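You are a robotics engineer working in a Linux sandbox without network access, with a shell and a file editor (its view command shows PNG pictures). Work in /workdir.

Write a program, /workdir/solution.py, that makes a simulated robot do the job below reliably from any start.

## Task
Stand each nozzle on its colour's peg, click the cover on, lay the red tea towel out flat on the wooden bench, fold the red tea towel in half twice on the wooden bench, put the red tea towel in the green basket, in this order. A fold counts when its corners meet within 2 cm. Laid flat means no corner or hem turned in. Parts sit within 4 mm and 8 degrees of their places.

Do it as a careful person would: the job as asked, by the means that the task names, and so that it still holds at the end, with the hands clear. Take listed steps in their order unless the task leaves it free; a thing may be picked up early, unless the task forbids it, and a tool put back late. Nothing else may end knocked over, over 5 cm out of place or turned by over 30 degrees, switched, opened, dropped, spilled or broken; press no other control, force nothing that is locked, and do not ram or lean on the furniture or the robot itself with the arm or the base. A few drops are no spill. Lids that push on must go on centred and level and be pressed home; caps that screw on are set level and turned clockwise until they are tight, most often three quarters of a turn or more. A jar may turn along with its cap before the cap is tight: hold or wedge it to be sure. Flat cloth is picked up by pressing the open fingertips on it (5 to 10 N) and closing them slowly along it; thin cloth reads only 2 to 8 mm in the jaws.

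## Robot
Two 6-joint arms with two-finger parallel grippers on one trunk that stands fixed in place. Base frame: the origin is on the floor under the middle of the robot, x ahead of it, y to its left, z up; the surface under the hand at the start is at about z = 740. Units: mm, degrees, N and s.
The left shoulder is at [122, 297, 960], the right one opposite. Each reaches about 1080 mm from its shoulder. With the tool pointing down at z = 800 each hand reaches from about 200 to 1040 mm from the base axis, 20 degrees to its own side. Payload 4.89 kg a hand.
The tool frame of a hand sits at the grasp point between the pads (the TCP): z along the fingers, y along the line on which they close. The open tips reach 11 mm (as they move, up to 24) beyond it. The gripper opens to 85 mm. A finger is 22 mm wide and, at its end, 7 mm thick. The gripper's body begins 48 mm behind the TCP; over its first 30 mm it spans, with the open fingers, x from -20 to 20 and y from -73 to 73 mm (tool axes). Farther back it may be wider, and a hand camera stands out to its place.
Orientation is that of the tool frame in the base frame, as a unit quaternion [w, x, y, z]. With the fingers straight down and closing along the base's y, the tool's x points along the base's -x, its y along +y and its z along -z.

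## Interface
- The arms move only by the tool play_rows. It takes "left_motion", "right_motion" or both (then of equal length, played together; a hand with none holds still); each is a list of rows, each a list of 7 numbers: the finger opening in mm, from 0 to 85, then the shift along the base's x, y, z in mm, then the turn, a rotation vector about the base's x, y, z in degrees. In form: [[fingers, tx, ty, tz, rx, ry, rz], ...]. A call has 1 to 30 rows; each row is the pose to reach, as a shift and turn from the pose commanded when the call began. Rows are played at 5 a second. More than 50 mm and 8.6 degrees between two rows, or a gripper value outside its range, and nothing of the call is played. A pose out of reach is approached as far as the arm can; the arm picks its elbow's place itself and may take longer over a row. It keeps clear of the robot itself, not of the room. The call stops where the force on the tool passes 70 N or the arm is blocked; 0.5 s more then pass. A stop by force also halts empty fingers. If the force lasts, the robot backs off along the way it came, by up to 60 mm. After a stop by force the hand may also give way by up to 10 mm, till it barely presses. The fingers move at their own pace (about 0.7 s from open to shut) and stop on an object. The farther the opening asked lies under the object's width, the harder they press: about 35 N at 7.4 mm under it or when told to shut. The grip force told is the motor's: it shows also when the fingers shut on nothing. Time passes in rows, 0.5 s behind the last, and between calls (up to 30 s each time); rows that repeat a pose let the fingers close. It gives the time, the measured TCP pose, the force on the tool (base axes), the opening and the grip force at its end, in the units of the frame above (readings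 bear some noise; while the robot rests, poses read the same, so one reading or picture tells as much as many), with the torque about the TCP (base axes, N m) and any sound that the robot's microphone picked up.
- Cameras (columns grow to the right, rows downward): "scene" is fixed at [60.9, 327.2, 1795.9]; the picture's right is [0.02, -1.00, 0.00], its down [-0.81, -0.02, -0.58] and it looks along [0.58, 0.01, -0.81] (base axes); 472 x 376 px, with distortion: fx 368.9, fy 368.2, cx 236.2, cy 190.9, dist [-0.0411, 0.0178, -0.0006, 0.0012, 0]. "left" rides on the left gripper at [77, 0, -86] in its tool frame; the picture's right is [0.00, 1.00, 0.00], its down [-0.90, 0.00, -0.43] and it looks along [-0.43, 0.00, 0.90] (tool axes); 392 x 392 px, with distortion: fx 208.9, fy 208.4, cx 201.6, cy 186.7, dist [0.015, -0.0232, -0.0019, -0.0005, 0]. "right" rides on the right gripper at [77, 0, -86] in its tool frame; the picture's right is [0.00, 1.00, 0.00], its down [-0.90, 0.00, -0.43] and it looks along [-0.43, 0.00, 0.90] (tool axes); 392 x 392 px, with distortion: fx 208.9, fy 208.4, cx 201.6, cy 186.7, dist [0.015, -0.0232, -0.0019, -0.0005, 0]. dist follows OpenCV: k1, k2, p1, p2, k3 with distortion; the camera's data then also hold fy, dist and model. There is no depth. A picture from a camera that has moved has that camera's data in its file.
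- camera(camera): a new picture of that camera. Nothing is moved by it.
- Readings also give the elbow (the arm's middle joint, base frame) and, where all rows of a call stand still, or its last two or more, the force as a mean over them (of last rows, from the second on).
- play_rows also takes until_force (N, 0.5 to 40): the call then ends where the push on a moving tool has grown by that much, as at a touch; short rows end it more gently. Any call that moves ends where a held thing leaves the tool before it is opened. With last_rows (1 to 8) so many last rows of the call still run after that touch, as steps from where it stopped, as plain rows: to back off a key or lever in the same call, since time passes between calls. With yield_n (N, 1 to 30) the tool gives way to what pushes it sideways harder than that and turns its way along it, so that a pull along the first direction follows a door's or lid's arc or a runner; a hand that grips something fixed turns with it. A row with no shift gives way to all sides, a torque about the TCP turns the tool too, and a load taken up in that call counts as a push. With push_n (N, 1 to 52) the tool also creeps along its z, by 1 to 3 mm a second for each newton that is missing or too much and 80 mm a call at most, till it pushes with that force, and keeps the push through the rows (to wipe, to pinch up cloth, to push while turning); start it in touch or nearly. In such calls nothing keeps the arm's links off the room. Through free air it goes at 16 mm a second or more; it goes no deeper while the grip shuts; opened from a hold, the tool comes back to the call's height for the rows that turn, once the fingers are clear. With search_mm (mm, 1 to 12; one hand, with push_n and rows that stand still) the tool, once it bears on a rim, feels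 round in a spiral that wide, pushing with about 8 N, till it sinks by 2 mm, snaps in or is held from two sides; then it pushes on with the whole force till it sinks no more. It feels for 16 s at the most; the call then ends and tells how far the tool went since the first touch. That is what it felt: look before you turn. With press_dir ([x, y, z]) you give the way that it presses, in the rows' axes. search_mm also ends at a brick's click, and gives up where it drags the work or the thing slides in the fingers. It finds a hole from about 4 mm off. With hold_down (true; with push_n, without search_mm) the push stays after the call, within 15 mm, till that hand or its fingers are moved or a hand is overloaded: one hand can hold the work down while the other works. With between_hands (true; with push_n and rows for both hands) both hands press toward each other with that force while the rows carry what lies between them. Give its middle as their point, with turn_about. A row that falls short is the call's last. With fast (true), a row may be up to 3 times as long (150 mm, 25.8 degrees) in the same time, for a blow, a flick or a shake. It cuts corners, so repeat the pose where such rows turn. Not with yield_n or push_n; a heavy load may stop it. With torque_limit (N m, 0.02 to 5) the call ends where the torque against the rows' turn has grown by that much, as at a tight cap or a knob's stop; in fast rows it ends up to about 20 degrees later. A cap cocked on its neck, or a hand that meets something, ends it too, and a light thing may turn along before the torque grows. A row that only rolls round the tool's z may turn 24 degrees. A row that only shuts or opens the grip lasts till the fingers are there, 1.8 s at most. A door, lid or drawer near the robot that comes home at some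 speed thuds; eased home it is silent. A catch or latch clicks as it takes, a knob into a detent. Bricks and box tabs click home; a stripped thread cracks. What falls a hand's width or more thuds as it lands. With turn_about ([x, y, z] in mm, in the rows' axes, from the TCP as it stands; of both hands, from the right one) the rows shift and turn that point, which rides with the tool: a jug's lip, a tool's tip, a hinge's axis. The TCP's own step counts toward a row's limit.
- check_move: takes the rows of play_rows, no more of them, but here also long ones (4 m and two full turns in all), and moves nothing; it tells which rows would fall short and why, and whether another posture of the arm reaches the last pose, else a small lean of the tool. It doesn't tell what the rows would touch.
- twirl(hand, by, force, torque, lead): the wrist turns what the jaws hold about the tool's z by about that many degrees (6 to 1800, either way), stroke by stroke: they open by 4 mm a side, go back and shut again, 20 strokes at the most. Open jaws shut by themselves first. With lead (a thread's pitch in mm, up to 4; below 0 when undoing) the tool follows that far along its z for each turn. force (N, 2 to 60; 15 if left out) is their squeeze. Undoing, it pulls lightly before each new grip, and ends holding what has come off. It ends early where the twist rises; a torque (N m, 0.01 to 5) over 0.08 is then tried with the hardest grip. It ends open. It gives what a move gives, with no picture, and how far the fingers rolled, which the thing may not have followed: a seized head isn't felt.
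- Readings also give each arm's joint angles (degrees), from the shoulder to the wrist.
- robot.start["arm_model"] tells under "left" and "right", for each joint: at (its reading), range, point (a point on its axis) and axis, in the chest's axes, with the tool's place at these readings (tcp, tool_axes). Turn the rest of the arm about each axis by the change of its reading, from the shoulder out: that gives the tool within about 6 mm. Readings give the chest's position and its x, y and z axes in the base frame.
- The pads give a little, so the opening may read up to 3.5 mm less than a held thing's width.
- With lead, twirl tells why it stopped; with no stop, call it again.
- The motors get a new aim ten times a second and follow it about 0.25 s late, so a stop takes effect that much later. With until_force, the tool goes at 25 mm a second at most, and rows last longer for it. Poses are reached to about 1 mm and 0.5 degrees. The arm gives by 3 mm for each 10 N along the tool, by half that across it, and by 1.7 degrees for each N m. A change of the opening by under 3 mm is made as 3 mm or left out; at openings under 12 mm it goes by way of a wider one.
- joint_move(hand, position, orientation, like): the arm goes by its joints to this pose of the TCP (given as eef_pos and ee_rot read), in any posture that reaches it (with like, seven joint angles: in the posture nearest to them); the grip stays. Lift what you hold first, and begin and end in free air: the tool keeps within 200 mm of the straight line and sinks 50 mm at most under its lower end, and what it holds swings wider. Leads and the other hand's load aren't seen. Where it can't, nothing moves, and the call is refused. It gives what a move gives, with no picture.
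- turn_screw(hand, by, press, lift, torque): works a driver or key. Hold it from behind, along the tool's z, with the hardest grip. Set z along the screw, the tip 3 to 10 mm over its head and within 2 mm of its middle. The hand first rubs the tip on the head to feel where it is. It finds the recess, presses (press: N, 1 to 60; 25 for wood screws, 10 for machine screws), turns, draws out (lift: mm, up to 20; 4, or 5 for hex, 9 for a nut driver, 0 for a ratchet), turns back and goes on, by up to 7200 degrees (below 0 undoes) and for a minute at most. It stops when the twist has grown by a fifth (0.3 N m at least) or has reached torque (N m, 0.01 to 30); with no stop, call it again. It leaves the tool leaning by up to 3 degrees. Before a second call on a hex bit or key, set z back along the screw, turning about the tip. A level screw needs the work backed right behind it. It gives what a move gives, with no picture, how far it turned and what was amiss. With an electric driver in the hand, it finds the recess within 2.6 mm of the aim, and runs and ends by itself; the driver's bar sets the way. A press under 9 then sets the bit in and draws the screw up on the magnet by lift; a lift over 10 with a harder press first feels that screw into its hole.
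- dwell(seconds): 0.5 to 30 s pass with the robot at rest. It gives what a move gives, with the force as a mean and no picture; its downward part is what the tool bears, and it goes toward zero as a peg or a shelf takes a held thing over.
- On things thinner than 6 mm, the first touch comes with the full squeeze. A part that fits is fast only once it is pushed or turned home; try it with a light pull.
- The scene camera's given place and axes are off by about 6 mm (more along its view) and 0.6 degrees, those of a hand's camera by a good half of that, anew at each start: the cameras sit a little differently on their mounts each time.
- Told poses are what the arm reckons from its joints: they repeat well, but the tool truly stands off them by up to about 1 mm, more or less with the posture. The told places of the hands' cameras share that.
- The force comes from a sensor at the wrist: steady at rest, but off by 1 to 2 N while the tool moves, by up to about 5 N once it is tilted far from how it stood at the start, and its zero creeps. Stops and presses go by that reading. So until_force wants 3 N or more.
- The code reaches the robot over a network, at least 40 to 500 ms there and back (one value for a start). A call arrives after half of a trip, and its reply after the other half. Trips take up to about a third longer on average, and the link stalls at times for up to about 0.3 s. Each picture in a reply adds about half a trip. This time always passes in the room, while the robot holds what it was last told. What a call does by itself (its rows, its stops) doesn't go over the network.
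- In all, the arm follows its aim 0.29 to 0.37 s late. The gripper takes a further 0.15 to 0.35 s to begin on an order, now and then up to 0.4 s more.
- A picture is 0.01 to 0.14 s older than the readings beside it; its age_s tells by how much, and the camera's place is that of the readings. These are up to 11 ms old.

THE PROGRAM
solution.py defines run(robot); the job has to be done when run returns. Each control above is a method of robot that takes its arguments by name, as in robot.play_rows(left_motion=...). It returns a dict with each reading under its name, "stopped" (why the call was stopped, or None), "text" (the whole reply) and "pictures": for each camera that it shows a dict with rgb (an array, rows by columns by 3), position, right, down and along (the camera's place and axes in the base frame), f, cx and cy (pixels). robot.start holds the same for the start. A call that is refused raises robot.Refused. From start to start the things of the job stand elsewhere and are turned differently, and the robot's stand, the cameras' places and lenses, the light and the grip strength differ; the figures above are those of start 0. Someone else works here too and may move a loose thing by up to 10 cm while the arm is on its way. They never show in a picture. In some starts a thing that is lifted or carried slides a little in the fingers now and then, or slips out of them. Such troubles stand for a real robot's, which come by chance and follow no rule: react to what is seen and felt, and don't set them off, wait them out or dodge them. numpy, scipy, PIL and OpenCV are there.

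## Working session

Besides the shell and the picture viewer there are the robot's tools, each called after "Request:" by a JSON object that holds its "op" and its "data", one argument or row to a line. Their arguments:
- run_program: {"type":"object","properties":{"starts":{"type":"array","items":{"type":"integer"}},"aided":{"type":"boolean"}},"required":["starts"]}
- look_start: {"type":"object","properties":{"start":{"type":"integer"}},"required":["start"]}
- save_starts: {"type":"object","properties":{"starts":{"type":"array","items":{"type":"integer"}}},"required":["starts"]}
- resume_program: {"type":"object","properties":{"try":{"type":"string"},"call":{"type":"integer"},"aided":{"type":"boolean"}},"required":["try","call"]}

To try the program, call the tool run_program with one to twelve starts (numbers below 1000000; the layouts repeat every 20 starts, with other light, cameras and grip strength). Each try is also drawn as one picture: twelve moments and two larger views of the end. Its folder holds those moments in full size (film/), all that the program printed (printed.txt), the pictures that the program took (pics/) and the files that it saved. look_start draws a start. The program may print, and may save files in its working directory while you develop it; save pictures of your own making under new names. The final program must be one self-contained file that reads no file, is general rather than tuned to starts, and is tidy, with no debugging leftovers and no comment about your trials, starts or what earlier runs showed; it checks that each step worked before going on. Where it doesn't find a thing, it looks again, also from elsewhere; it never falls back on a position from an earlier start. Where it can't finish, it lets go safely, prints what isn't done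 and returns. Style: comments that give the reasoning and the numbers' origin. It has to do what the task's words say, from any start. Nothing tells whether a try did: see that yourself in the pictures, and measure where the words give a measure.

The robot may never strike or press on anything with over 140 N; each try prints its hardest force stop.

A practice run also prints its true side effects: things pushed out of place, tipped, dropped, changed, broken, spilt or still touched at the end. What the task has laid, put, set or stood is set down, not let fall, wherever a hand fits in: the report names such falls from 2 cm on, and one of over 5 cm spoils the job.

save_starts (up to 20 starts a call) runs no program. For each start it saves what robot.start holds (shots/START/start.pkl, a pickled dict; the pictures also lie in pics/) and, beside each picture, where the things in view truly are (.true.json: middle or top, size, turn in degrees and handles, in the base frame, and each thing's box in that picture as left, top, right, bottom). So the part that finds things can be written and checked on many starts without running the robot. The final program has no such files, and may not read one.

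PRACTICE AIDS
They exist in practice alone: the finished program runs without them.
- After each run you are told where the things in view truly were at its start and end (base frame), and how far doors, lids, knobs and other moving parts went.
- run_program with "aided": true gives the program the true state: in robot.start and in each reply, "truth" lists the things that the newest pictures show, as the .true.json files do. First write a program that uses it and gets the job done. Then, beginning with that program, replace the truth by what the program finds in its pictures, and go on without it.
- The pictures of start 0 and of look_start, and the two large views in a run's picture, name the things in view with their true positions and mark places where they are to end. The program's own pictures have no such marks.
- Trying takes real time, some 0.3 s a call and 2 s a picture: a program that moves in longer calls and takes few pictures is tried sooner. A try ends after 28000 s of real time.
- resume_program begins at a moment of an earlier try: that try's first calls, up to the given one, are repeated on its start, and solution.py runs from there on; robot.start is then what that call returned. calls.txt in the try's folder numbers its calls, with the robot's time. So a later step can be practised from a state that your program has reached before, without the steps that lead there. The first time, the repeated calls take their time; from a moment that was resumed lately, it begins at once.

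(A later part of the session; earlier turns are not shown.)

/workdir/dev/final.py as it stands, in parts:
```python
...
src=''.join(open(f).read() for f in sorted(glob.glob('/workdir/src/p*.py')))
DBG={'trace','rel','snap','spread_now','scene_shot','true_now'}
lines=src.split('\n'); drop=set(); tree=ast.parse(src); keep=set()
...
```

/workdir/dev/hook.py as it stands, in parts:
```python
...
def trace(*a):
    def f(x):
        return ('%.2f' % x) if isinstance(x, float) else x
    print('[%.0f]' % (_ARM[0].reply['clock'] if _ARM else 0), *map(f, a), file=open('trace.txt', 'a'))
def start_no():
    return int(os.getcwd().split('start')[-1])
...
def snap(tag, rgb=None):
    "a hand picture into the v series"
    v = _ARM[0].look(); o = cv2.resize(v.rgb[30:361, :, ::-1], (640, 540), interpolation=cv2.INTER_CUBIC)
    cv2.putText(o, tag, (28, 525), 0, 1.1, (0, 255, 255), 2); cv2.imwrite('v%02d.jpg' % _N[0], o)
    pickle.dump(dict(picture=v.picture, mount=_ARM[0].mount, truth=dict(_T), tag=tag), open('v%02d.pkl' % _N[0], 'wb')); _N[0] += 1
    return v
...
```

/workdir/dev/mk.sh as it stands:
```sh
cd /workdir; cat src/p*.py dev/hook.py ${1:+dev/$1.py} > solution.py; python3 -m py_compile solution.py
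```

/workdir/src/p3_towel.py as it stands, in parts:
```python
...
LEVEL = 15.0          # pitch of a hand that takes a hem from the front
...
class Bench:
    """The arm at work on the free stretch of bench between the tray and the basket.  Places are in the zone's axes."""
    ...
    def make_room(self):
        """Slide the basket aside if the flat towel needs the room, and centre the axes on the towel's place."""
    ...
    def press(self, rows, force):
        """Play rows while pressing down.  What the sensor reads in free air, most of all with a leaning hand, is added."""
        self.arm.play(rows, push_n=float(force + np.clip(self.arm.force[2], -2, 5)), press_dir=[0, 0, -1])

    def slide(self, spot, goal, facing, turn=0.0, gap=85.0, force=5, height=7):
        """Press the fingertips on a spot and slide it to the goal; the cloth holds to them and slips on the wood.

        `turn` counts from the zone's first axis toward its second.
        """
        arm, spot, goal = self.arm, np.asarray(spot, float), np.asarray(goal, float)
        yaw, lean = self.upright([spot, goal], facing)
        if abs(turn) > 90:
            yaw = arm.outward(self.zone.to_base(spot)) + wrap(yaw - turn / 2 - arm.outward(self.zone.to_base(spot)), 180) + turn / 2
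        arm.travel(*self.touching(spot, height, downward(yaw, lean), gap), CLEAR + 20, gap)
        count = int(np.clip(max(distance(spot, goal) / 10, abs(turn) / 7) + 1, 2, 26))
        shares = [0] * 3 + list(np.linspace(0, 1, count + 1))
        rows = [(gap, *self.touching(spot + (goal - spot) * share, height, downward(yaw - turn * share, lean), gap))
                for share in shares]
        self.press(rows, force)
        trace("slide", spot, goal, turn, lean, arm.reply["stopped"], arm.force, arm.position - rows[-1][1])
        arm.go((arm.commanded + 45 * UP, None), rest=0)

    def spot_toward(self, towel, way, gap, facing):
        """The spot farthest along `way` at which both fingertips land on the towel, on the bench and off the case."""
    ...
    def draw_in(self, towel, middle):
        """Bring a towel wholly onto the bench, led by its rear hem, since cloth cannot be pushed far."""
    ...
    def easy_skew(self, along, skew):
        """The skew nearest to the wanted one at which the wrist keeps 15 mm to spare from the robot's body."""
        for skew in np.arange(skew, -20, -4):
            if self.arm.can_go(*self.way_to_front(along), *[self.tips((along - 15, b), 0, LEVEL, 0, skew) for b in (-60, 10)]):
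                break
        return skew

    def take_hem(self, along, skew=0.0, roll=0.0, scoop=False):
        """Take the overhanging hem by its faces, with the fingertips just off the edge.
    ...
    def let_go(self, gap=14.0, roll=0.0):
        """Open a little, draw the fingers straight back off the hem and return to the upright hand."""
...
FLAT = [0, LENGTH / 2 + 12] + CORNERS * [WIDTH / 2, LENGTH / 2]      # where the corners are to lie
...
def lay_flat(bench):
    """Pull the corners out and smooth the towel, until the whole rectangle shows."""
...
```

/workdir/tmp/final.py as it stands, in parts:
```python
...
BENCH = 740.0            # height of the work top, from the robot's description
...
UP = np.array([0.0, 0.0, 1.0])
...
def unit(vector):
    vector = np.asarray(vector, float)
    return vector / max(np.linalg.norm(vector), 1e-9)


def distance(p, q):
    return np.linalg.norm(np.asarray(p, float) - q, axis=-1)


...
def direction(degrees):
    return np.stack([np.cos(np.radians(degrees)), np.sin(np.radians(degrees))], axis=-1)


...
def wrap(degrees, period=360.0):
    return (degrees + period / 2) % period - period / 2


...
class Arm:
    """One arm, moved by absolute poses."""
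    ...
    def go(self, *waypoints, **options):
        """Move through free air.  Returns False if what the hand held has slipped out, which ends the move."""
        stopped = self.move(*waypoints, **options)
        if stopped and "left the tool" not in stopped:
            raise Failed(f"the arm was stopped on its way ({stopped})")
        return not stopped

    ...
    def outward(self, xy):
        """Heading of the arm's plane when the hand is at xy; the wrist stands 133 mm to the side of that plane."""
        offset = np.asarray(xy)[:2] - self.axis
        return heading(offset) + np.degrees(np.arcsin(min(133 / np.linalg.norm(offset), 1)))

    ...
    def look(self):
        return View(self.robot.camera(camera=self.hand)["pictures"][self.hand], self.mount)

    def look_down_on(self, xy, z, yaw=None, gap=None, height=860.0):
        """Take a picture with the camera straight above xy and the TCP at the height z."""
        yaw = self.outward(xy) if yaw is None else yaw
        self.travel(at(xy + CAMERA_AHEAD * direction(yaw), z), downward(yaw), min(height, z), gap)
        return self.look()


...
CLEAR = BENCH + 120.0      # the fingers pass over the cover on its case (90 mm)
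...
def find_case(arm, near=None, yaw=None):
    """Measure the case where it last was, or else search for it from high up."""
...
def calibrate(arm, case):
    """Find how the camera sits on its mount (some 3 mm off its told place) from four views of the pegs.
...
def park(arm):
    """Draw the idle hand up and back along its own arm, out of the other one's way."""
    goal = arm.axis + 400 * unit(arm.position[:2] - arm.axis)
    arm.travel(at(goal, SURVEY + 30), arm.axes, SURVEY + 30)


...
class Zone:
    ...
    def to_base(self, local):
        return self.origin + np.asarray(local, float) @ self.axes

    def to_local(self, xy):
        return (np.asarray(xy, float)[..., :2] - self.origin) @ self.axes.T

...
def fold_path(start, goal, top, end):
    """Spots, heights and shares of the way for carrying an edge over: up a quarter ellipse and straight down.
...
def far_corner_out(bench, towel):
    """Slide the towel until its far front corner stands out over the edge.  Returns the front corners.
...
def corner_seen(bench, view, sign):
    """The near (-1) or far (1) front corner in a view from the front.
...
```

```bash
cd /workdir && python3 dev/dr2.py 104 106 | cut -c1-170
```

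```text
106/79.0  c2 (-156,  -8,   4) c3 ( -13,   1) rot  26 far (  15, -10) drag ( -47,  -6) ( -36,   4) hand (  -6,   8) ( -51,  -4) c1 (  17, -18) c0 ( -17,-128)
104/75.1  c2 (-149,  -5,   9) c3 ( -13,   1) rot  26 far (  13, -11) drag ( -34,  -9) ( -15,  -5) hand (  -9,   8) ( -35, -11) c1 (  18, -15) c0 ( -22,-126)
106/87.1  c2 (-145, -11,   2) c3 ( -16,  -2) rot  22 far (  13, -13) drag ( -23,  -4) ( -26,  -2) hand (  -8,  11) ( -27,  -9) c1 (  17,  -9) c0 ( -13,-124)
106/87.2  c2 (-151, -10,   3) c3 ( -16,  -8) rot  24 far (  15, -16) drag ( -23,  -4) ( -25,  -3) hand (  -7,  11) ( -26,  -8) c1 (  15,  -8) c0 ( -15,-123)
106/87.3  c2 (-147,  -9,   4) c3 ( -14,  -2) rot  24 far (  13, -13) drag ( -23,  -4) ( -25,  -1) hand (  -6,  11) ( -27,  -8) c1 (  16,  -8) c0 ( -12,-122)
106/87.4  c2 (-152,  -8,   4) c3 ( -16,  -7) rot  24 far (  14, -15) drag ( -23,  -5) ( -24,  -3) hand (  -6,   9) ( -27, -10) c1 (  15,  -9) c0 ( -15,-123)
104/75.0  c2 (-148,  -4,   8) c3 ( -13,  -4) rot  28 far (  12, -12) drag ( -33, -11) ( -13,  -4) hand (  -9,   8) ( -33, -11) c1 (  16, -16) c0 ( -22,-125)
104/75.2  c2 (-152,  -4,   8) c3 ( -14,  -2) rot  29 far (  13, -13) drag ( -28, -11) ( -18,  -4) hand (  -8,   9) ( -30, -12) c1 (  18, -15) c0 ( -22,-124)
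106/87.0  c2 (-151,  -8,   0) c3 ( -17, -10) rot  24 far (  13, -17) drag ( -26,  -2) ( -20,  -3) hand (  -5,   9) ( -28,  -5) c1 (  21,  -7) c0 ( -13,-131)
106/78.3  c2 (-151,  -9,   5) c3 ( -14,  -1) rot  20 far (  13, -12) drag ( -21,  -4) ( -21,   0) hand (  -3,   9) ( -25,  -3) c1 (  18,  -6) c0 ( -15,-118)
106/78.2  c2 (-151,  -9,   7) c3 ( -17,  -8) rot  22 far (  12, -16) drag ( -21,  -3) ( -20,  -1) hand (  -4,  10) ( -22,  -6) c1 (  20,  -7) c0 ( -14,-123)
106/68.0  c2 (-147,  -8,   2) c3 ( -14, -10) rot  21 far (  11, -12) drag ( -23,  -6) ( -17,  -6) hand (  -2,  12) ( -26,  -9) c1 (  18, -12) c0 ( -18,-112)
106/78.4  c2 (-152,  -9,   6) c3 ( -14,  -2) rot  23 far (  14, -12) drag ( -20,  -3) ( -20,  -1) hand (  -3,  12) ( -24,  -5) c1 (  17,  -6) c0 ( -16,-116)
106/78.1  c2 (-151,  -8,   8) c3 ( -16,  -4) rot  22 far (  12, -14) drag ( -19,  -2) ( -17,  -4) hand (  -2,  10) ( -22,  -2) c1 (  17,  -5) c0 ( -15,-116)
106/88.0  c2 (-145,  -9,   2) c3 ( -14,   0) rot  10 far (  13, -11) drag ( -25,  -2) ( -11,  -1) hand (  -8,   9) ( -27,  -7) c1 (  22,  -7) c0 (  -3,-124)
104/72.0  c2 (-123,  -4,   2) c3 ( -15,  -1) rot  32 far (  13, -13) drag ( -23,  -3) ( -12,   0) hand (  -6,   7) ( -21,  -3) c1 (  22,  -5) c0 ( -14,-131)
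106/83.0  c2 (-153,  -8,   6) c3 ( -13,  -3) rot  26 far (  12, -10) drag ( -30,  -5) (  -5,   0) hand (  -7,   9) ( -31,  -7) c1 (  23, -13) c0 ( -10,-135)
106/84.0  c2 (-153,  -8,   5) c3 ( -15,  -4) rot  24 far (  13, -13) drag ( -27,   0) (  -6,   0) hand (  -6,  11) ( -27,  -3) c1 (  25,  -7) c0 (  -9,-135)
106/88.1  c2 (-149,  -7,   4) c3 ( -12,   1) rot  25 far (  14,  -9) drag ( -17,  -1) ( -15,  -1) hand (  -9,   8) ( -15,  -2) c1 (  15,  -4) c0 ( -15,-125)
106/78.0  c2 (-124,  -7,   7) c3 (  -7,   1) rot  16 far (  13,  -4) drag ( -16,  -3) ( -14,  -4) hand (  -2,  13) ( -17,  -4) c1 (  12,  -2) c0 ( -18,-105)
104/67.0  c2 (-153,  -8,   6) c3 ( -13,  -7) rot  22 far (  12, -14) drag ( -19,  -1) (  -8,   0) hand (  -5,  11) ( -20,  -2) c1 (  25,  -5) c0 ( -10,-130)
104/75.3  c2 (-150,  -7,   7) c3 ( -14,  -2) rot  26 far (  14, -12) drag ( -20,  -5) (  -7,   0) hand (  -7,  10) ( -19,  -5) c1 (  18,  -8) c0 ( -24,-130)
106/86.0  c2 (-140,  -8,   2) c3 ( -14,  -4) rot   8 far (  12, -12) drag ( -22,  -3) (  -4,   0) hand (  -7,   8) ( -24,  -7) c1 (  24,  -6) c0 (  -2,-125)
104/77.0  c2 (-151,  -2,   1) c3 ( -16,  -9) rot  28 far (  14, -18) drag ( -20,  -2) (  -4,   1) hand (  -7,   5) ( -22,  -3) c1 (  22,  -6) c0 ( -13,-137)
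104/76.0  c2 (-153,  -6,   3) c3 ( -15,  -8) rot  22 far (  13, -14) drag ( -20,  -2) (  -2,   0) hand (  -7,  11) ( -22,  -4) c1 (  25,  -5) c0 (  -7,-131)
106/85.0  c2 (-152,  -5,   8) c3 ( -14,  -3) rot  26 far (  11, -12) drag ( -18,  -3) (  -4,   0) hand (  -5,   7) ( -17,  -2) c1 (  20,  -5) c0 ( -11,-135)
104/70.0  c2 (-120,  -6,   7) c3 ( -16,  -6) rot  28 far (  14, -15) drag ( -20,  -5) (  -1,  -1) hand ( -10,   7) ( -19,  -4) c1 (  24,  -9) c0 ( -10,-138)
104/69.0  c2 (-141,  -5,   1) c3 ( -15,  -9) rot  26 far (  12, -16) drag ( -17,  -4) (  -3,   1) hand (  -5,   9) ( -19,  -4) c1 (  35, -10) c0 (  -1,-143)
104/73.0  c2 (-152,  -1,   8) c3 ( -15,  -6) rot  30 far (  13, -15) drag ( -19,  -3) (  -1,   0) hand (  -9,   7) ( -17,  -2) c1 (  25,  -6) c0 ( -12,-137)
106/81.0  c2 (-141,  -6,   7) c3 ( -15,  -8) rot  21 far (  14, -15) drag ( -17,  -3) (  -2,   0) hand ( -10,   6) ( -16,  -1) c1 (  21,  -6) c0 ( -11,-135)
106/88.2  c2 (-149,  -7,   6) c3 ( -13,   0) rot  28 far (  14, -10) drag ( -15,   0) (  -3,   0) hand (  -9,   9) ( -14,  -2) c1 (  12,  -3) c0 ( -19,-122)
106/68.1  c2 (-139,  -8,   2) c3 ( -15,  -7) rot  27 far (  12, -14) drag ( -16,  -3) (  -1,   0) hand (  -6,  10) ( -17,  -5) c1 (  24,  -6) c0 ( -11,-133)
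104/71.0  c2 (-149,  -2,   1) c3 ( -15,   0) rot  19 far (  12, -12) drag ( -15,  -2) (  -1,   1) hand ( -11,   5) ( -12,  -2) c1 (  24,  -6) c0 (  -6,-128)
104/72.1  c2 (-153,  -5,   7) c3 ( -17,  -7) rot  29 far (  13, -16) drag ( -14,  -2) (  -2,   0) hand (  -6,   7) ( -12,   0) c1 (  18,  -3) c0 ( -17,-127)
104/74.0  c2 (-151,  -5,   6) c3 ( -15,  -2) rot  29 far (  13, -12) drag ( -15,  -1) (  -1,  -1) hand (  -8,   7) ( -13,   0) c1 (  22,  -6) c0 (  -9,-133)
106/80.0  c2 (-147, -11,   0) c3 ( -15, -10) rot  16 far (  12, -16) drag ( -10,  -1) (   0,   0) hand (  -9,  12) ( -10,  -1) c1 (  19,  -5) c0 ( -11,-128)
{'c2b': np.float64(0.05), 'c2z': np.float64(-0.13), 'c3b': np.float64(-0.12), 'rot': np.float64(-0.13), 'fara': np.float64(-0.22), 'farb': np.float64(-0.2), 'handa': np.f
```

```bash
cd /workdir && grep -n "TOWEL\|chase\|flat?" runs/106_start87/trace.txt | cut -c1-190 | sed -n 1,80p
```

```text
35:[198] TOWEL 0 __init__ [[48, -2], [36, 73], [-170, -31], [-49, -142]] [1, 1, 1, 1] 0.26 60 seen 0.242 229 202 [[-174, -41], [-25, -118], [63, 24], [-2, 111]]
39:[210] TOWEL 1 lay_flat [[60, 265], [-4, 306], [-64, 83], [100, 99]] [1, 1, 1, 1] 0.26 60 seen 0.247 228 206 [[-61, 75], [105, 106], [51, 293], [-69, 294]]
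41:[226] TOWEL 2 spread [[58, 276], [-12, 306], [-170, -7], [42, -8]] [1, 1, -49, 1] 0.46 55 seen 0.435 341 224 [[-162, -20], [52, -11], [49, 302], [-62, 303]]
43:[243] TOWEL 3 spread [[61, 266], [-66, 269], [-90, 2], [136, 7]] [1, 1, -152, -120] 0.45 42 seen 0.411 286 236 [[-104, -3], [130, -1], [60, 270], [-74, 266]]
45:[256] TOWEL 4 spread [[138, 392], [-35, 344], [-61, -17], [175, -8]] [1, 1, -71, -30] 0.73 24 seen 0.717 407 265 [[-78, -7], [184, -6], [147, 394], [-43, 340]]
47:[267] TOWEL 5 spread [[144, 413], [-138, 406], [-139, -23], [151, -16]] [1, 1, -10, -10] 0.98 7 seen 0.975 434 295 [[-138, -12], [149, -17], [144, 413], [-141, 404]]
48:[267] flat? 97.55 10.15 15.00
51:[279] TOWEL 6 smooth [[143, 447], [-142, 443], [-144, 8], [146, 13]] [1, 1, 1, 1] 0.99 9 seen 1.000 441 293 [[-142, 12], [145, 11], [142, 448], [-145, 440]]
52:[279] flat? 99.96 4.32 4.96
55:[291] TOWEL 7 far_corne [[156, 446], [-126, 456], [-150, 22], [142, 13]] [2, 1, 1, 1] 0.99 9 seen 0.997 440 294 [[-149, 25], [141, 14], [157, 448], [-127, 454]]
58:[302] TOWEL 8 far_corne [[154, 416], [-127, 422], [-150, -12], [143, -16]] [2, 1, 0, -10] 0.99 8 seen 0.995 440 296 [[-149, -9], [137, -16], [155, 416], [-129, 419]]
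61:[313] TOWEL 9 far_corne [[160, 418], [-122, 430], [-151, -4], [139, -16]] [2, 1, 1, -3] 1.00 8 seen 1.003 443 293 [[-149, -3], [138, -19], [161, 419], [-123, 427]]
64:[324] TOWEL 10 far_corne [[160, 414], [-122, 425], [-151, -8], [141, -17]] [1, 1, 0, -10] 0.99 8 seen 0.998 442 296 [[-150, -7], [135, -19], [160, 415], [-124, 422]]
66:[328] TOWEL 11 turn_corn [[160, 414], [-122, 425], [-151, -8], [141, -17]] [1, 1, 0, -10] 0.99 8 seen 0.045 96 74 [[138, -24], [141, 50], [49, 28], [52, -22]]
70:[353] TOWEL 12 turn_corn [[147, 283], [-101, 418], [-177, -10], [-156, 1]] [1, 1, -1, 47] 0.62 48 seen 0.037 88 74 [[-104, -26], [-105, 48], [-165, 51], [-176, -11]]
72:[355] TOWEL 13 turn_corn [[131, 257], [-103, 408], [-197, -13], [-184, -4]] [2, 1, -9, 44] 0.61 45 seen 0.031 79 77 [[-130, -31], [-147, 48], [-182, 52], [-201, -18]]
73:[355] chase [-22.5  -4. ]
74:[375] TOWEL 14 lay_flat [[142, 265], [-110, 398], [-147, -16], [144, -9]] [1, 1, -28, 0] 0.75 49 seen 0.725 404 294 [[-148, -5], [142, -12], [118, 307], [-112, 394]]
76:[391] TOWEL 15 spread [[124, 290], [-158, 332], [-156, -28], [121, -7]] [1, 1, -76, -61] 0.68 42 seen 0.663 344 283 [[-146, -6], [116, -5], [122, 298], [-160, 330]]
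78:[412] TOWEL 16 spread [[151, 225], [-134, 208], [-95, -15], [140, 3]] [2, 1, -216, -202] 0.53 18 seen 0.491 288 231 [[-132, 209], [-115, -6], [151, 0], [150, 226]]
80:[426] TOWEL 17 spread [[134, 400], [-134, 295], [13, -16], [250, -16]] [1, 1, -100, -3] 0.85 14 seen 0.834 438 290 [[-26, -11], [242, -19], [134, 401], [-135, 294]]
81:[426] flat? 83.36 85.82 106.99
84:[439] TOWEL 18 smooth [[142, 463], [-146, 433], [-94, 2], [189, 50]] [1, 1, 4, 1] 0.97 14 seen 0.977 438 294 [[-94, 2], [188, 50], [141, 466], [-148, 431]]
85:[439] flat? 97.75 11.56 12.76
88:[448] TOWEL 19 smooth [[134, 456], [-149, 444], [-141, 9], [150, 37]] [1, 1, 3, 1] 0.97 9 seen 0.990 436 297 [[-139, 12], [149, 36], [132, 458], [-151, 442]]
89:[448] flat? 99.03 10.46 9.46
92:[459] TOWEL 20 smooth [[136, 446], [-147, 435], [-145, 2], [147, 14]] [1, 1, 4, 1] 0.97 9 seen 0.993 443 293 [[-143, 4], [146, 14], [135, 447], [-149, 433]]
93:[459] flat? 99.31 7.39 7.45
96:[468] TOWEL 21 smooth [[143, 445], [-143, 434], [-141, 3], [146, 12]] [1, 1, 4, 1] 0.98 7 seen 0.997 441 296 [[-140, 5], [145, 12], [142, 446], [-145, 431]]
97:[468] flat? 99.67 8.18 6.85
100:[480] TOWEL 22 far_corne [[165, 435], [-120, 449], [-146, 14], [146, 12]] [1, 1, 3, 1] 0.98 11 seen 0.990 439 292 [[-145, 16], [144, 11], [164, 438], [-122, 447]]
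103:[491] TOWEL 23 far_corne [[159, 419], [-127, 423], [-144, -10], [149, -10]] [1, 1, 3, 1] 0.99 9 seen 0.999 442 295 [[-145, -9], [148, -12], [158, 421], [-128, 421]]
106:[502] TOWEL 24 far_corne [[167, 421], [-119, 431], [-145, -2], [144, -9]] [1, 1, 4, 1] 0.98 10 seen 0.997 444 291 [[-145, -2], [144, -11], [166, 422], [-120, 430]]
109:[513] TOWEL 25 far_corne [[166, 413], [-119, 423], [-145, -11], [147, -16]] [1, 1, 2, -2] 0.99 9 seen 0.997 443 293 [[-145, -10], [145, -17], [165, 415], [-121, 421]]
111:[516] TOWEL 26 turn_corn [[166, 413], [-119, 423], [-145, -11], [147, -16]] [1, 1, 2, -2] 0.99 9 seen 0.038 96 68 [[54, 28], [57, -21], [143, -16], [145, 50]]
115:[536] TOWEL 27 turn_corn [[153, 289], [-102, 414], [-168, -15], [-153, 0]] [1, 1, -7, 45] 0.63 45 seen 0.036 86 76 [[-91, -26], [-107, 49], [-159, 51], [-170, -18]]
117:[538] TOWEL 28 turn_corn [[142, 259], [-103, 403], [-194, -17], [-180, -9]] [1, 1, -12, 43] 0.62 43 seen 0.034 87 80 [[-124, -32], [-147, 49], [-181, 51], [-199, -23]]
118:[538] chase [-27.5  -5.5]
119:[559] TOWEL 29 lay_flat [[156, 283], [-111, 392], [-141, -21], [151, -8]] [1, 1, -31, 1] 0.77 42 seen 0.751 402 296 [[-143, -9], [149, -10], [154, 292], [-113, 389]]
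121:[574] TOWEL 30 spread [[132, 296], [-154, 329], [-152, -49], [107, -5]] [1, 1, -70, -75] 0.69 40 seen 0.665 356 287 [[-141, -24], [108, -4], [128, 304], [-156, 328]]
123:[591] TOWEL 31 spread [[168, 227], [-122, 221], [-117, -14], [164, 4]] [1, 1, -204, -201] 0.54 10 seen 0.517 293 233 [[-121, 220], [-117, -3], [167, 0], [166, 229]]
125:[604] TOWEL 32 spread [[131, 401], [-136, 295], [7, -19], [272, -5]] [1, 1, -100, 1] 0.88 9 seen 0.852 428 291 [[-28, -13], [259, 30], [130, 402], [-136, 293]]
126:[604] flat? 85.16 89.65 106.33
129:[618] TOWEL 33 smooth [[146, 454], [-146, 434], [-90, 3], [197, 53]] [1, 1, 5, 1] 0.96 18 seen 0.976 438 295 [[-90, 2], [196, 53], [144, 457], [-147, 431]]
130:[618] flat? 97.57 12.83 23.90
133:[627] TOWEL 34 smooth [[136, 454], [-149, 444], [-141, 9], [152, 34]] [1, 1, 4, 1] 0.98 8 seen 0.995 436 299 [[-140, 12], [151, 36], [135, 455], [-151, 442]]
134:[627] flat? 99.47 11.44 12.25
137:[638] TOWEL 35 smooth [[137, 445], [-147, 435], [-146, 3], [149, 13]] [1, 1, 5, 1] 0.98 9 seen 0.999 442 296 [[-145, 4], [148, 14], [136, 447], [-149, 433]]
138:[638] flat? 99.90 7.99 6.45
141:[650] TOWEL 36 far_corne [[160, 439], [-126, 451], [-151, 16], [144, 14]] [1, 1, 5, 1] 0.98 11 seen 0.990 440 294 [[-149, 18], [142, 16], [159, 441], [-127, 449]]
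144:[661] TOWEL 37 far_corne [[155, 417], [-130, 423], [-150, -12], [145, -14]] [1, 1, 3, 0] 0.99 8 seen 1.002 442 297 [[-151, -10], [144, -14], [155, 419], [-131, 420]]
147:[672] TOWEL 38 far_corne [[164, 418], [-123, 430], [-151, -3], [141, -12]] [1, 1, 5, 1] 0.98 9 seen 0.998 443 293 [[-151, -2], [141, -12], [163, 421], [-124, 428]]
150:[683] TOWEL 39 far_corne [[163, 412], [-122, 423], [-151, -10], [143, -16]] [1, 1, 3, -8] 0.99 9 seen 0.997 444 295 [[-151, -9], [139, -14], [163, 414], [-124, 422]]
152:[687] TOWEL 40 turn_corn [[163, 412], [-122, 423], [-151, -10], [143, -16]] [1, 1, 3, -8] 0.99 9 seen 0.042 94 72 [[50, 27], [53, -23], [137, -21], [140, 50]]
156:[707] TOWEL 41 turn_corn [[148, 289], [-107, 415], [-174, -14], [-158, 1]] [1, 1, -6, 46] 0.63 46 seen 0.036 85 75 [[-95, -23], [-111, 49], [-165, 51], [-175, -17]]
158:[710] TOWEL 42 turn_corn [[137, 261], [-108, 404], [-199, -17], [-184, -7]] [1, 1, -12, 44] 0.62 44 seen 0.034 84 79 [[-131, -32], [-150, 49], [-186, 51], [-203, -22]]
159:[710] chase [-26.  -4.]
160:[730] TOWEL 43 lay_flat [[151, 285], [-117, 392], [-145, -21], [146, -7]] [1, 1, -30, 1] 0.77 41 seen 0.754 403 296 [[-148, -9], [145, -9], [148, 298], [-119, 390]]
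162:[746] TOWEL 44 spread [[128, 299], [-158, 331], [-148, -46], [118, -7]] [1, 1, -72, -61] 0.69 40 seen 0.669 357 287 [[-138, -22], [113, -4], [125, 307], [-159, 330]]
164:[762] TOWEL 45 spread [[153, 223], [-136, 201], [-92, -17], [139, 1]] [1, 1, -221, -203] 0.52 18 seen 0.488 291 228 [[-134, 201], [-115, -8], [150, 0], [151, 224]]
166:[776] TOWEL 46 spread [[135, 401], [-134, 293], [16, -17], [256, -13]] [1, 1, -101, -2] 0.84 14 seen 0.826 428 290 [[-23, -10], [236, -11], [134, 401], [-132, 292]]
167:[776] flat? 82.58 82.46 109.80
170:[789] TOWEL 47 smooth [[144, 455], [-146, 435], [-92, 3], [193, 56]] [1, 1, 4, 1] 0.96 18 seen 0.965 438 295 [[-92, 3], [191, 55], [142, 458], [-148, 432]]
171:[789] flat? 96.53 14.88 25.56
174:[798] TOWEL 48 smooth [[136, 455], [-150, 445], [-140, 10], [152, 39]] [1, 1, 3, 1] 0.98 9 seen 0.990 435 299 [[-139, 13], [151, 40], [134, 457], [-151, 443]]
175:[798] flat? 99.01 14.62 14.43
178:[810] TOWEL 49 smooth [[136, 446], [-148, 435], [-145, 2], [149, 15]] [1, 1, 5, 1] 0.98 9 seen 0.995 443 294 [[-145, 3], [147, 16], [135, 447], [-149, 432]]
179:[810] flat? 99.46 8.15 7.37
182:[818] TOWEL 50 smooth [[143, 445], [-144, 433], [-143, 3], [149, 13]] [1, 1, 5, 1] 0.98 7 seen 0.996 442 296 [[-142, 5], [147, 14], [142, 445], [-146, 431]]
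183:[818] flat? 99.61 7.86 4.97
186:[830] TOWEL 51 far_corne [[166, 436], [-122, 448], [-146, 13], [149, 13]] [1, 1, 4, 1] 0.98 10 seen 0.991 440 294 [[-146, 15], [147, 13], [165, 438], [-123, 446]]
189:[841] TOWEL 52 far_corne [[161, 418], [-125, 423], [-146, -10], [149, -12]] [1, 1, 3, 1] 0.99 8 seen 1.003 442 297 [[-147, -9], [149, -12], [160, 420], [-126, 421]]
192:[852] TOWEL 53 far_corne [[169, 419], [-119, 431], [-147, -2], [145, -9]] [1, 1, 4, 1] 0.98 9 seen 0.998 443 293 [[-147, -1], [144, -11], [167, 421], [-120, 429]]
195:[863] TOWEL 54 far_corne [[167, 415], [-118, 425], [-147, -9], [147, -14]] [1, 1, 4, -2] 0.99 8 seen 1.000 443 296 [[-148, -8], [145, -16], [167, 416], [-119, 423]]
197:[867] TOWEL 55 turn_corn [[167, 415], [-118, 425], [-147, -9], [147, -14]] [1, 1, 4, -2] 0.99 8 seen 0.041 98 67 [[51, 29], [54, -18], [142, -15], [144, 50]]
201:[887] TOWEL 56 turn_corn [[155, 293], [-102, 417], [-170, -13], [-153, 2]] [1, 1, -3, 44] 0.64 45 seen 0.036 83 72 [[-92, -24], [-104, 49], [-161, 51], [-170, -14]]
203:[890] TOWEL 57 turn_corn [[146, 266], [-101, 406], [-195, -14], [-180, -6]] [1, 1, -11, 41] 0.63 42 seen 0.036 84 81 [[-127, -32], [-134, 49], [-182, 51], [-199, -20]]
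204:[890] chase [-27.  -5.]
205:[910] TOWEL 58 lay_flat [[157, 285], [-110, 395], [-146, -20], [148, -8]] [1, 1, -28, 1] 0.77 43 seen 0.754 404 295 [[-147, -7], [145, -9], [154, 300], [-112, 392]]
207:[925] TOWEL 59 spread [[134, 299], [-152, 334], [-156, -29], [121, -5]] [1, 1, -74, -60] 0.69 40 seen 0.671 349 286 [[-146, -8], [115, -4], [131, 305], [-153, 333]]
```

```bash
cd /workdir && sed -i "s/'scene_shot','true_now'}/'scene_shot','true_now','spread_later'}/" dev/final.py && python3 - <<'E'
import re
p='/workdir/src/p3_towel.py'; s=open(p).read()
s=s.replace("np.clip(self.arm.force[2], -2, 5)","np.clip(self.arm.force[2], 0, 5)")
s=s.replace("""        if abs(turn) > 90:
            yaw = arm.outward(self.zone.to_base(spot)) + wrap(yaw - turn / 2 - arm.outward(self.zone.to_base(spot)), 180) + turn / 2
""","")
s=s.replace("""        count = int(np.clip(max(distance(spot, goal) / 10, abs(turn) / 7) + 1, 2, 26))
        shares = [0] * 3 + list(np.linspace(0, 1, count + 1))
""","""        count = int(np.clip(max(distance(spot, goal) / 10, abs(turn) / 7) + 1, 2, 23))
        # The push takes a second to build up, and all rows must go into one call.
        shares = [0] * 6 + list(np.linspace(0, 1, count + 1))
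""")
open(p,'w').write(s)
E
grep -n "slide(" src/*.py
cat > dev/t6.py <<'E'
def turn_test(bench, front, name, top, end, bulge):
    arm, tips = bench.arm, bench.tips
    view = arm.look_down_on(bench.zone.to_base(front[1] - [40, 80]), BENCH + 75, bench.zone.along, 60, CLEAR + 60)
    far = corner_seen(bench, view, 1)
    def truth():
        w = _T['red tea towel']; return np.c_[bench.zone.to_local(w['own_corners']), np.array(w['own_corners'])[:, 2] - 740]
    T0 = truth()
    far[1] = (far[1] + 2 * front[1, 1]) / 3
    arm.go((arm.commanded + 90 * UP, None), rest=0)
    skew = bench.easy_skew(front[0, 0], 8)
    start = bench.take_hem(far[0] - 9, roll=-180)
    if start is None: return
    mirrored = (start - far) * [-1, 1] + [-3, 3.5 - 0.3 * skew]
    arch = [tips(spot - [0, bulge * np.interp(share, [0.3, 0.75, 1], [0, 1, 0])], height, np.interp(share, [0.7, 1], [LEVEL, 45]), skew * share, roll=-180 * (1 - share))
            for spot, height, share in fold_path(start, front[0] + mirrored + [2, 2], top, end)]
    arm.go(*arch, step=25, rest=2)
    before = corner_seen(bench, arm.look(), -1); T1 = truth()
    arm.go(tips(before + mirrored, end - 2, 45, skew), step=10, rest=2)
    corner = corner_seen(bench, arm.look(), -1); T2 = truth()
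    arm.go(tips(corner + mirrored, min(33, end - 2), 45, skew), step=10, rest=2)
    last = corner_seen(bench, arm.look(), -1); T3 = truth()
    arm.go(tips(last + mirrored, 15, 20, skew), step=10)
    snap(name); T4 = truth()
    near = int(np.argmin(T0[:, 0] + T0[:, 1])); farc = int(np.argmax(T0[:, 0] - T0[:, 1])); rear = int(np.argmax(T0[:, 0] + T0[:, 1]))
    trace('EXP', name, 'c2', T0[near], 'drag', (T1 - T0)[near, :2], (T2 - T1)[near, :2], (T3 - T2)[near, :2], (T4 - T3)[near, :2], 'err', before - T1[near, :2], corner - T2[near, :2], 'd', T4[farc] - T4[near], 'c0', (T4 - T0)[rear, :2])
    arm.go(*arch[::-1], tips(start + [0, 20], 14, LEVEL, roll=-180), step=25)
    bench.let_go(16, roll=-180)

@guarded
def run(robot):
    arm = Arm(robot, "left")
    park(Arm(robot, "right"))
    case = find_case(arm); calibrate(arm, case); case = find_case(arm, case.centre)
    bench = Bench(arm, case)
    bench.make_room()
    towel = lay_flat(bench)
    V = [('A', 105, 35, 0), ('B', 125, 75, 0), ('C', 150, 110, 0), ('D', 105, 45, 45)]
    k = start_no() % 4
    for v in V[k:] + V[:k]:
        turn_test(bench, far_corner_out(bench, bench.draw_in(towel, 0)), *v)
        towel = bench.towel(); way = unit([1, 1])
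        bench.slide(bench.spot_toward(towel, way, 0, way), FLAT[2] - [19, 30], direction(60), gap=0)
        trace('UNDO')
        towel = lay_flat(bench)
E
sh dev/mk.sh t6
```

```text
src/p3_towel.py:79:        self.slide(spot, spot + [by, 0], basket.crosswise, force=10, height=14)
src/p3_towel.py:121:    def slide(self, spot, goal, facing, turn=0.0, gap=85.0, force=5, height=7):
src/p3_towel.py:170:        self.slide(spot(start), spot(goal), left_of(unit(start[1] - start[0])), np.clip(turn, -30, 30))
src/p3_towel.py:273:            bench.slide(bench.spot_toward(towel, way, 0, way), goal, direction(60), gap=0)
src/p4_fold.py:133:            bench.slide(spot, spot - (lag + 3) * inward, sideward, gap=50)
src/p4_fold.py:136:            bench.slide(spot, spot + (2 - lag) * inward, sideward, gap=50)
src/p5_basket.py:51:        bench.slide(spot, spot + [along - here, 0], pack.crosswise, 90 - heading(pack.lengthwise))
src/p5_basket.py:66:        bench.slide(spot, spot - [0, hold[1] + OVERHANG + 3], inward, 90 - heading(inward))
```

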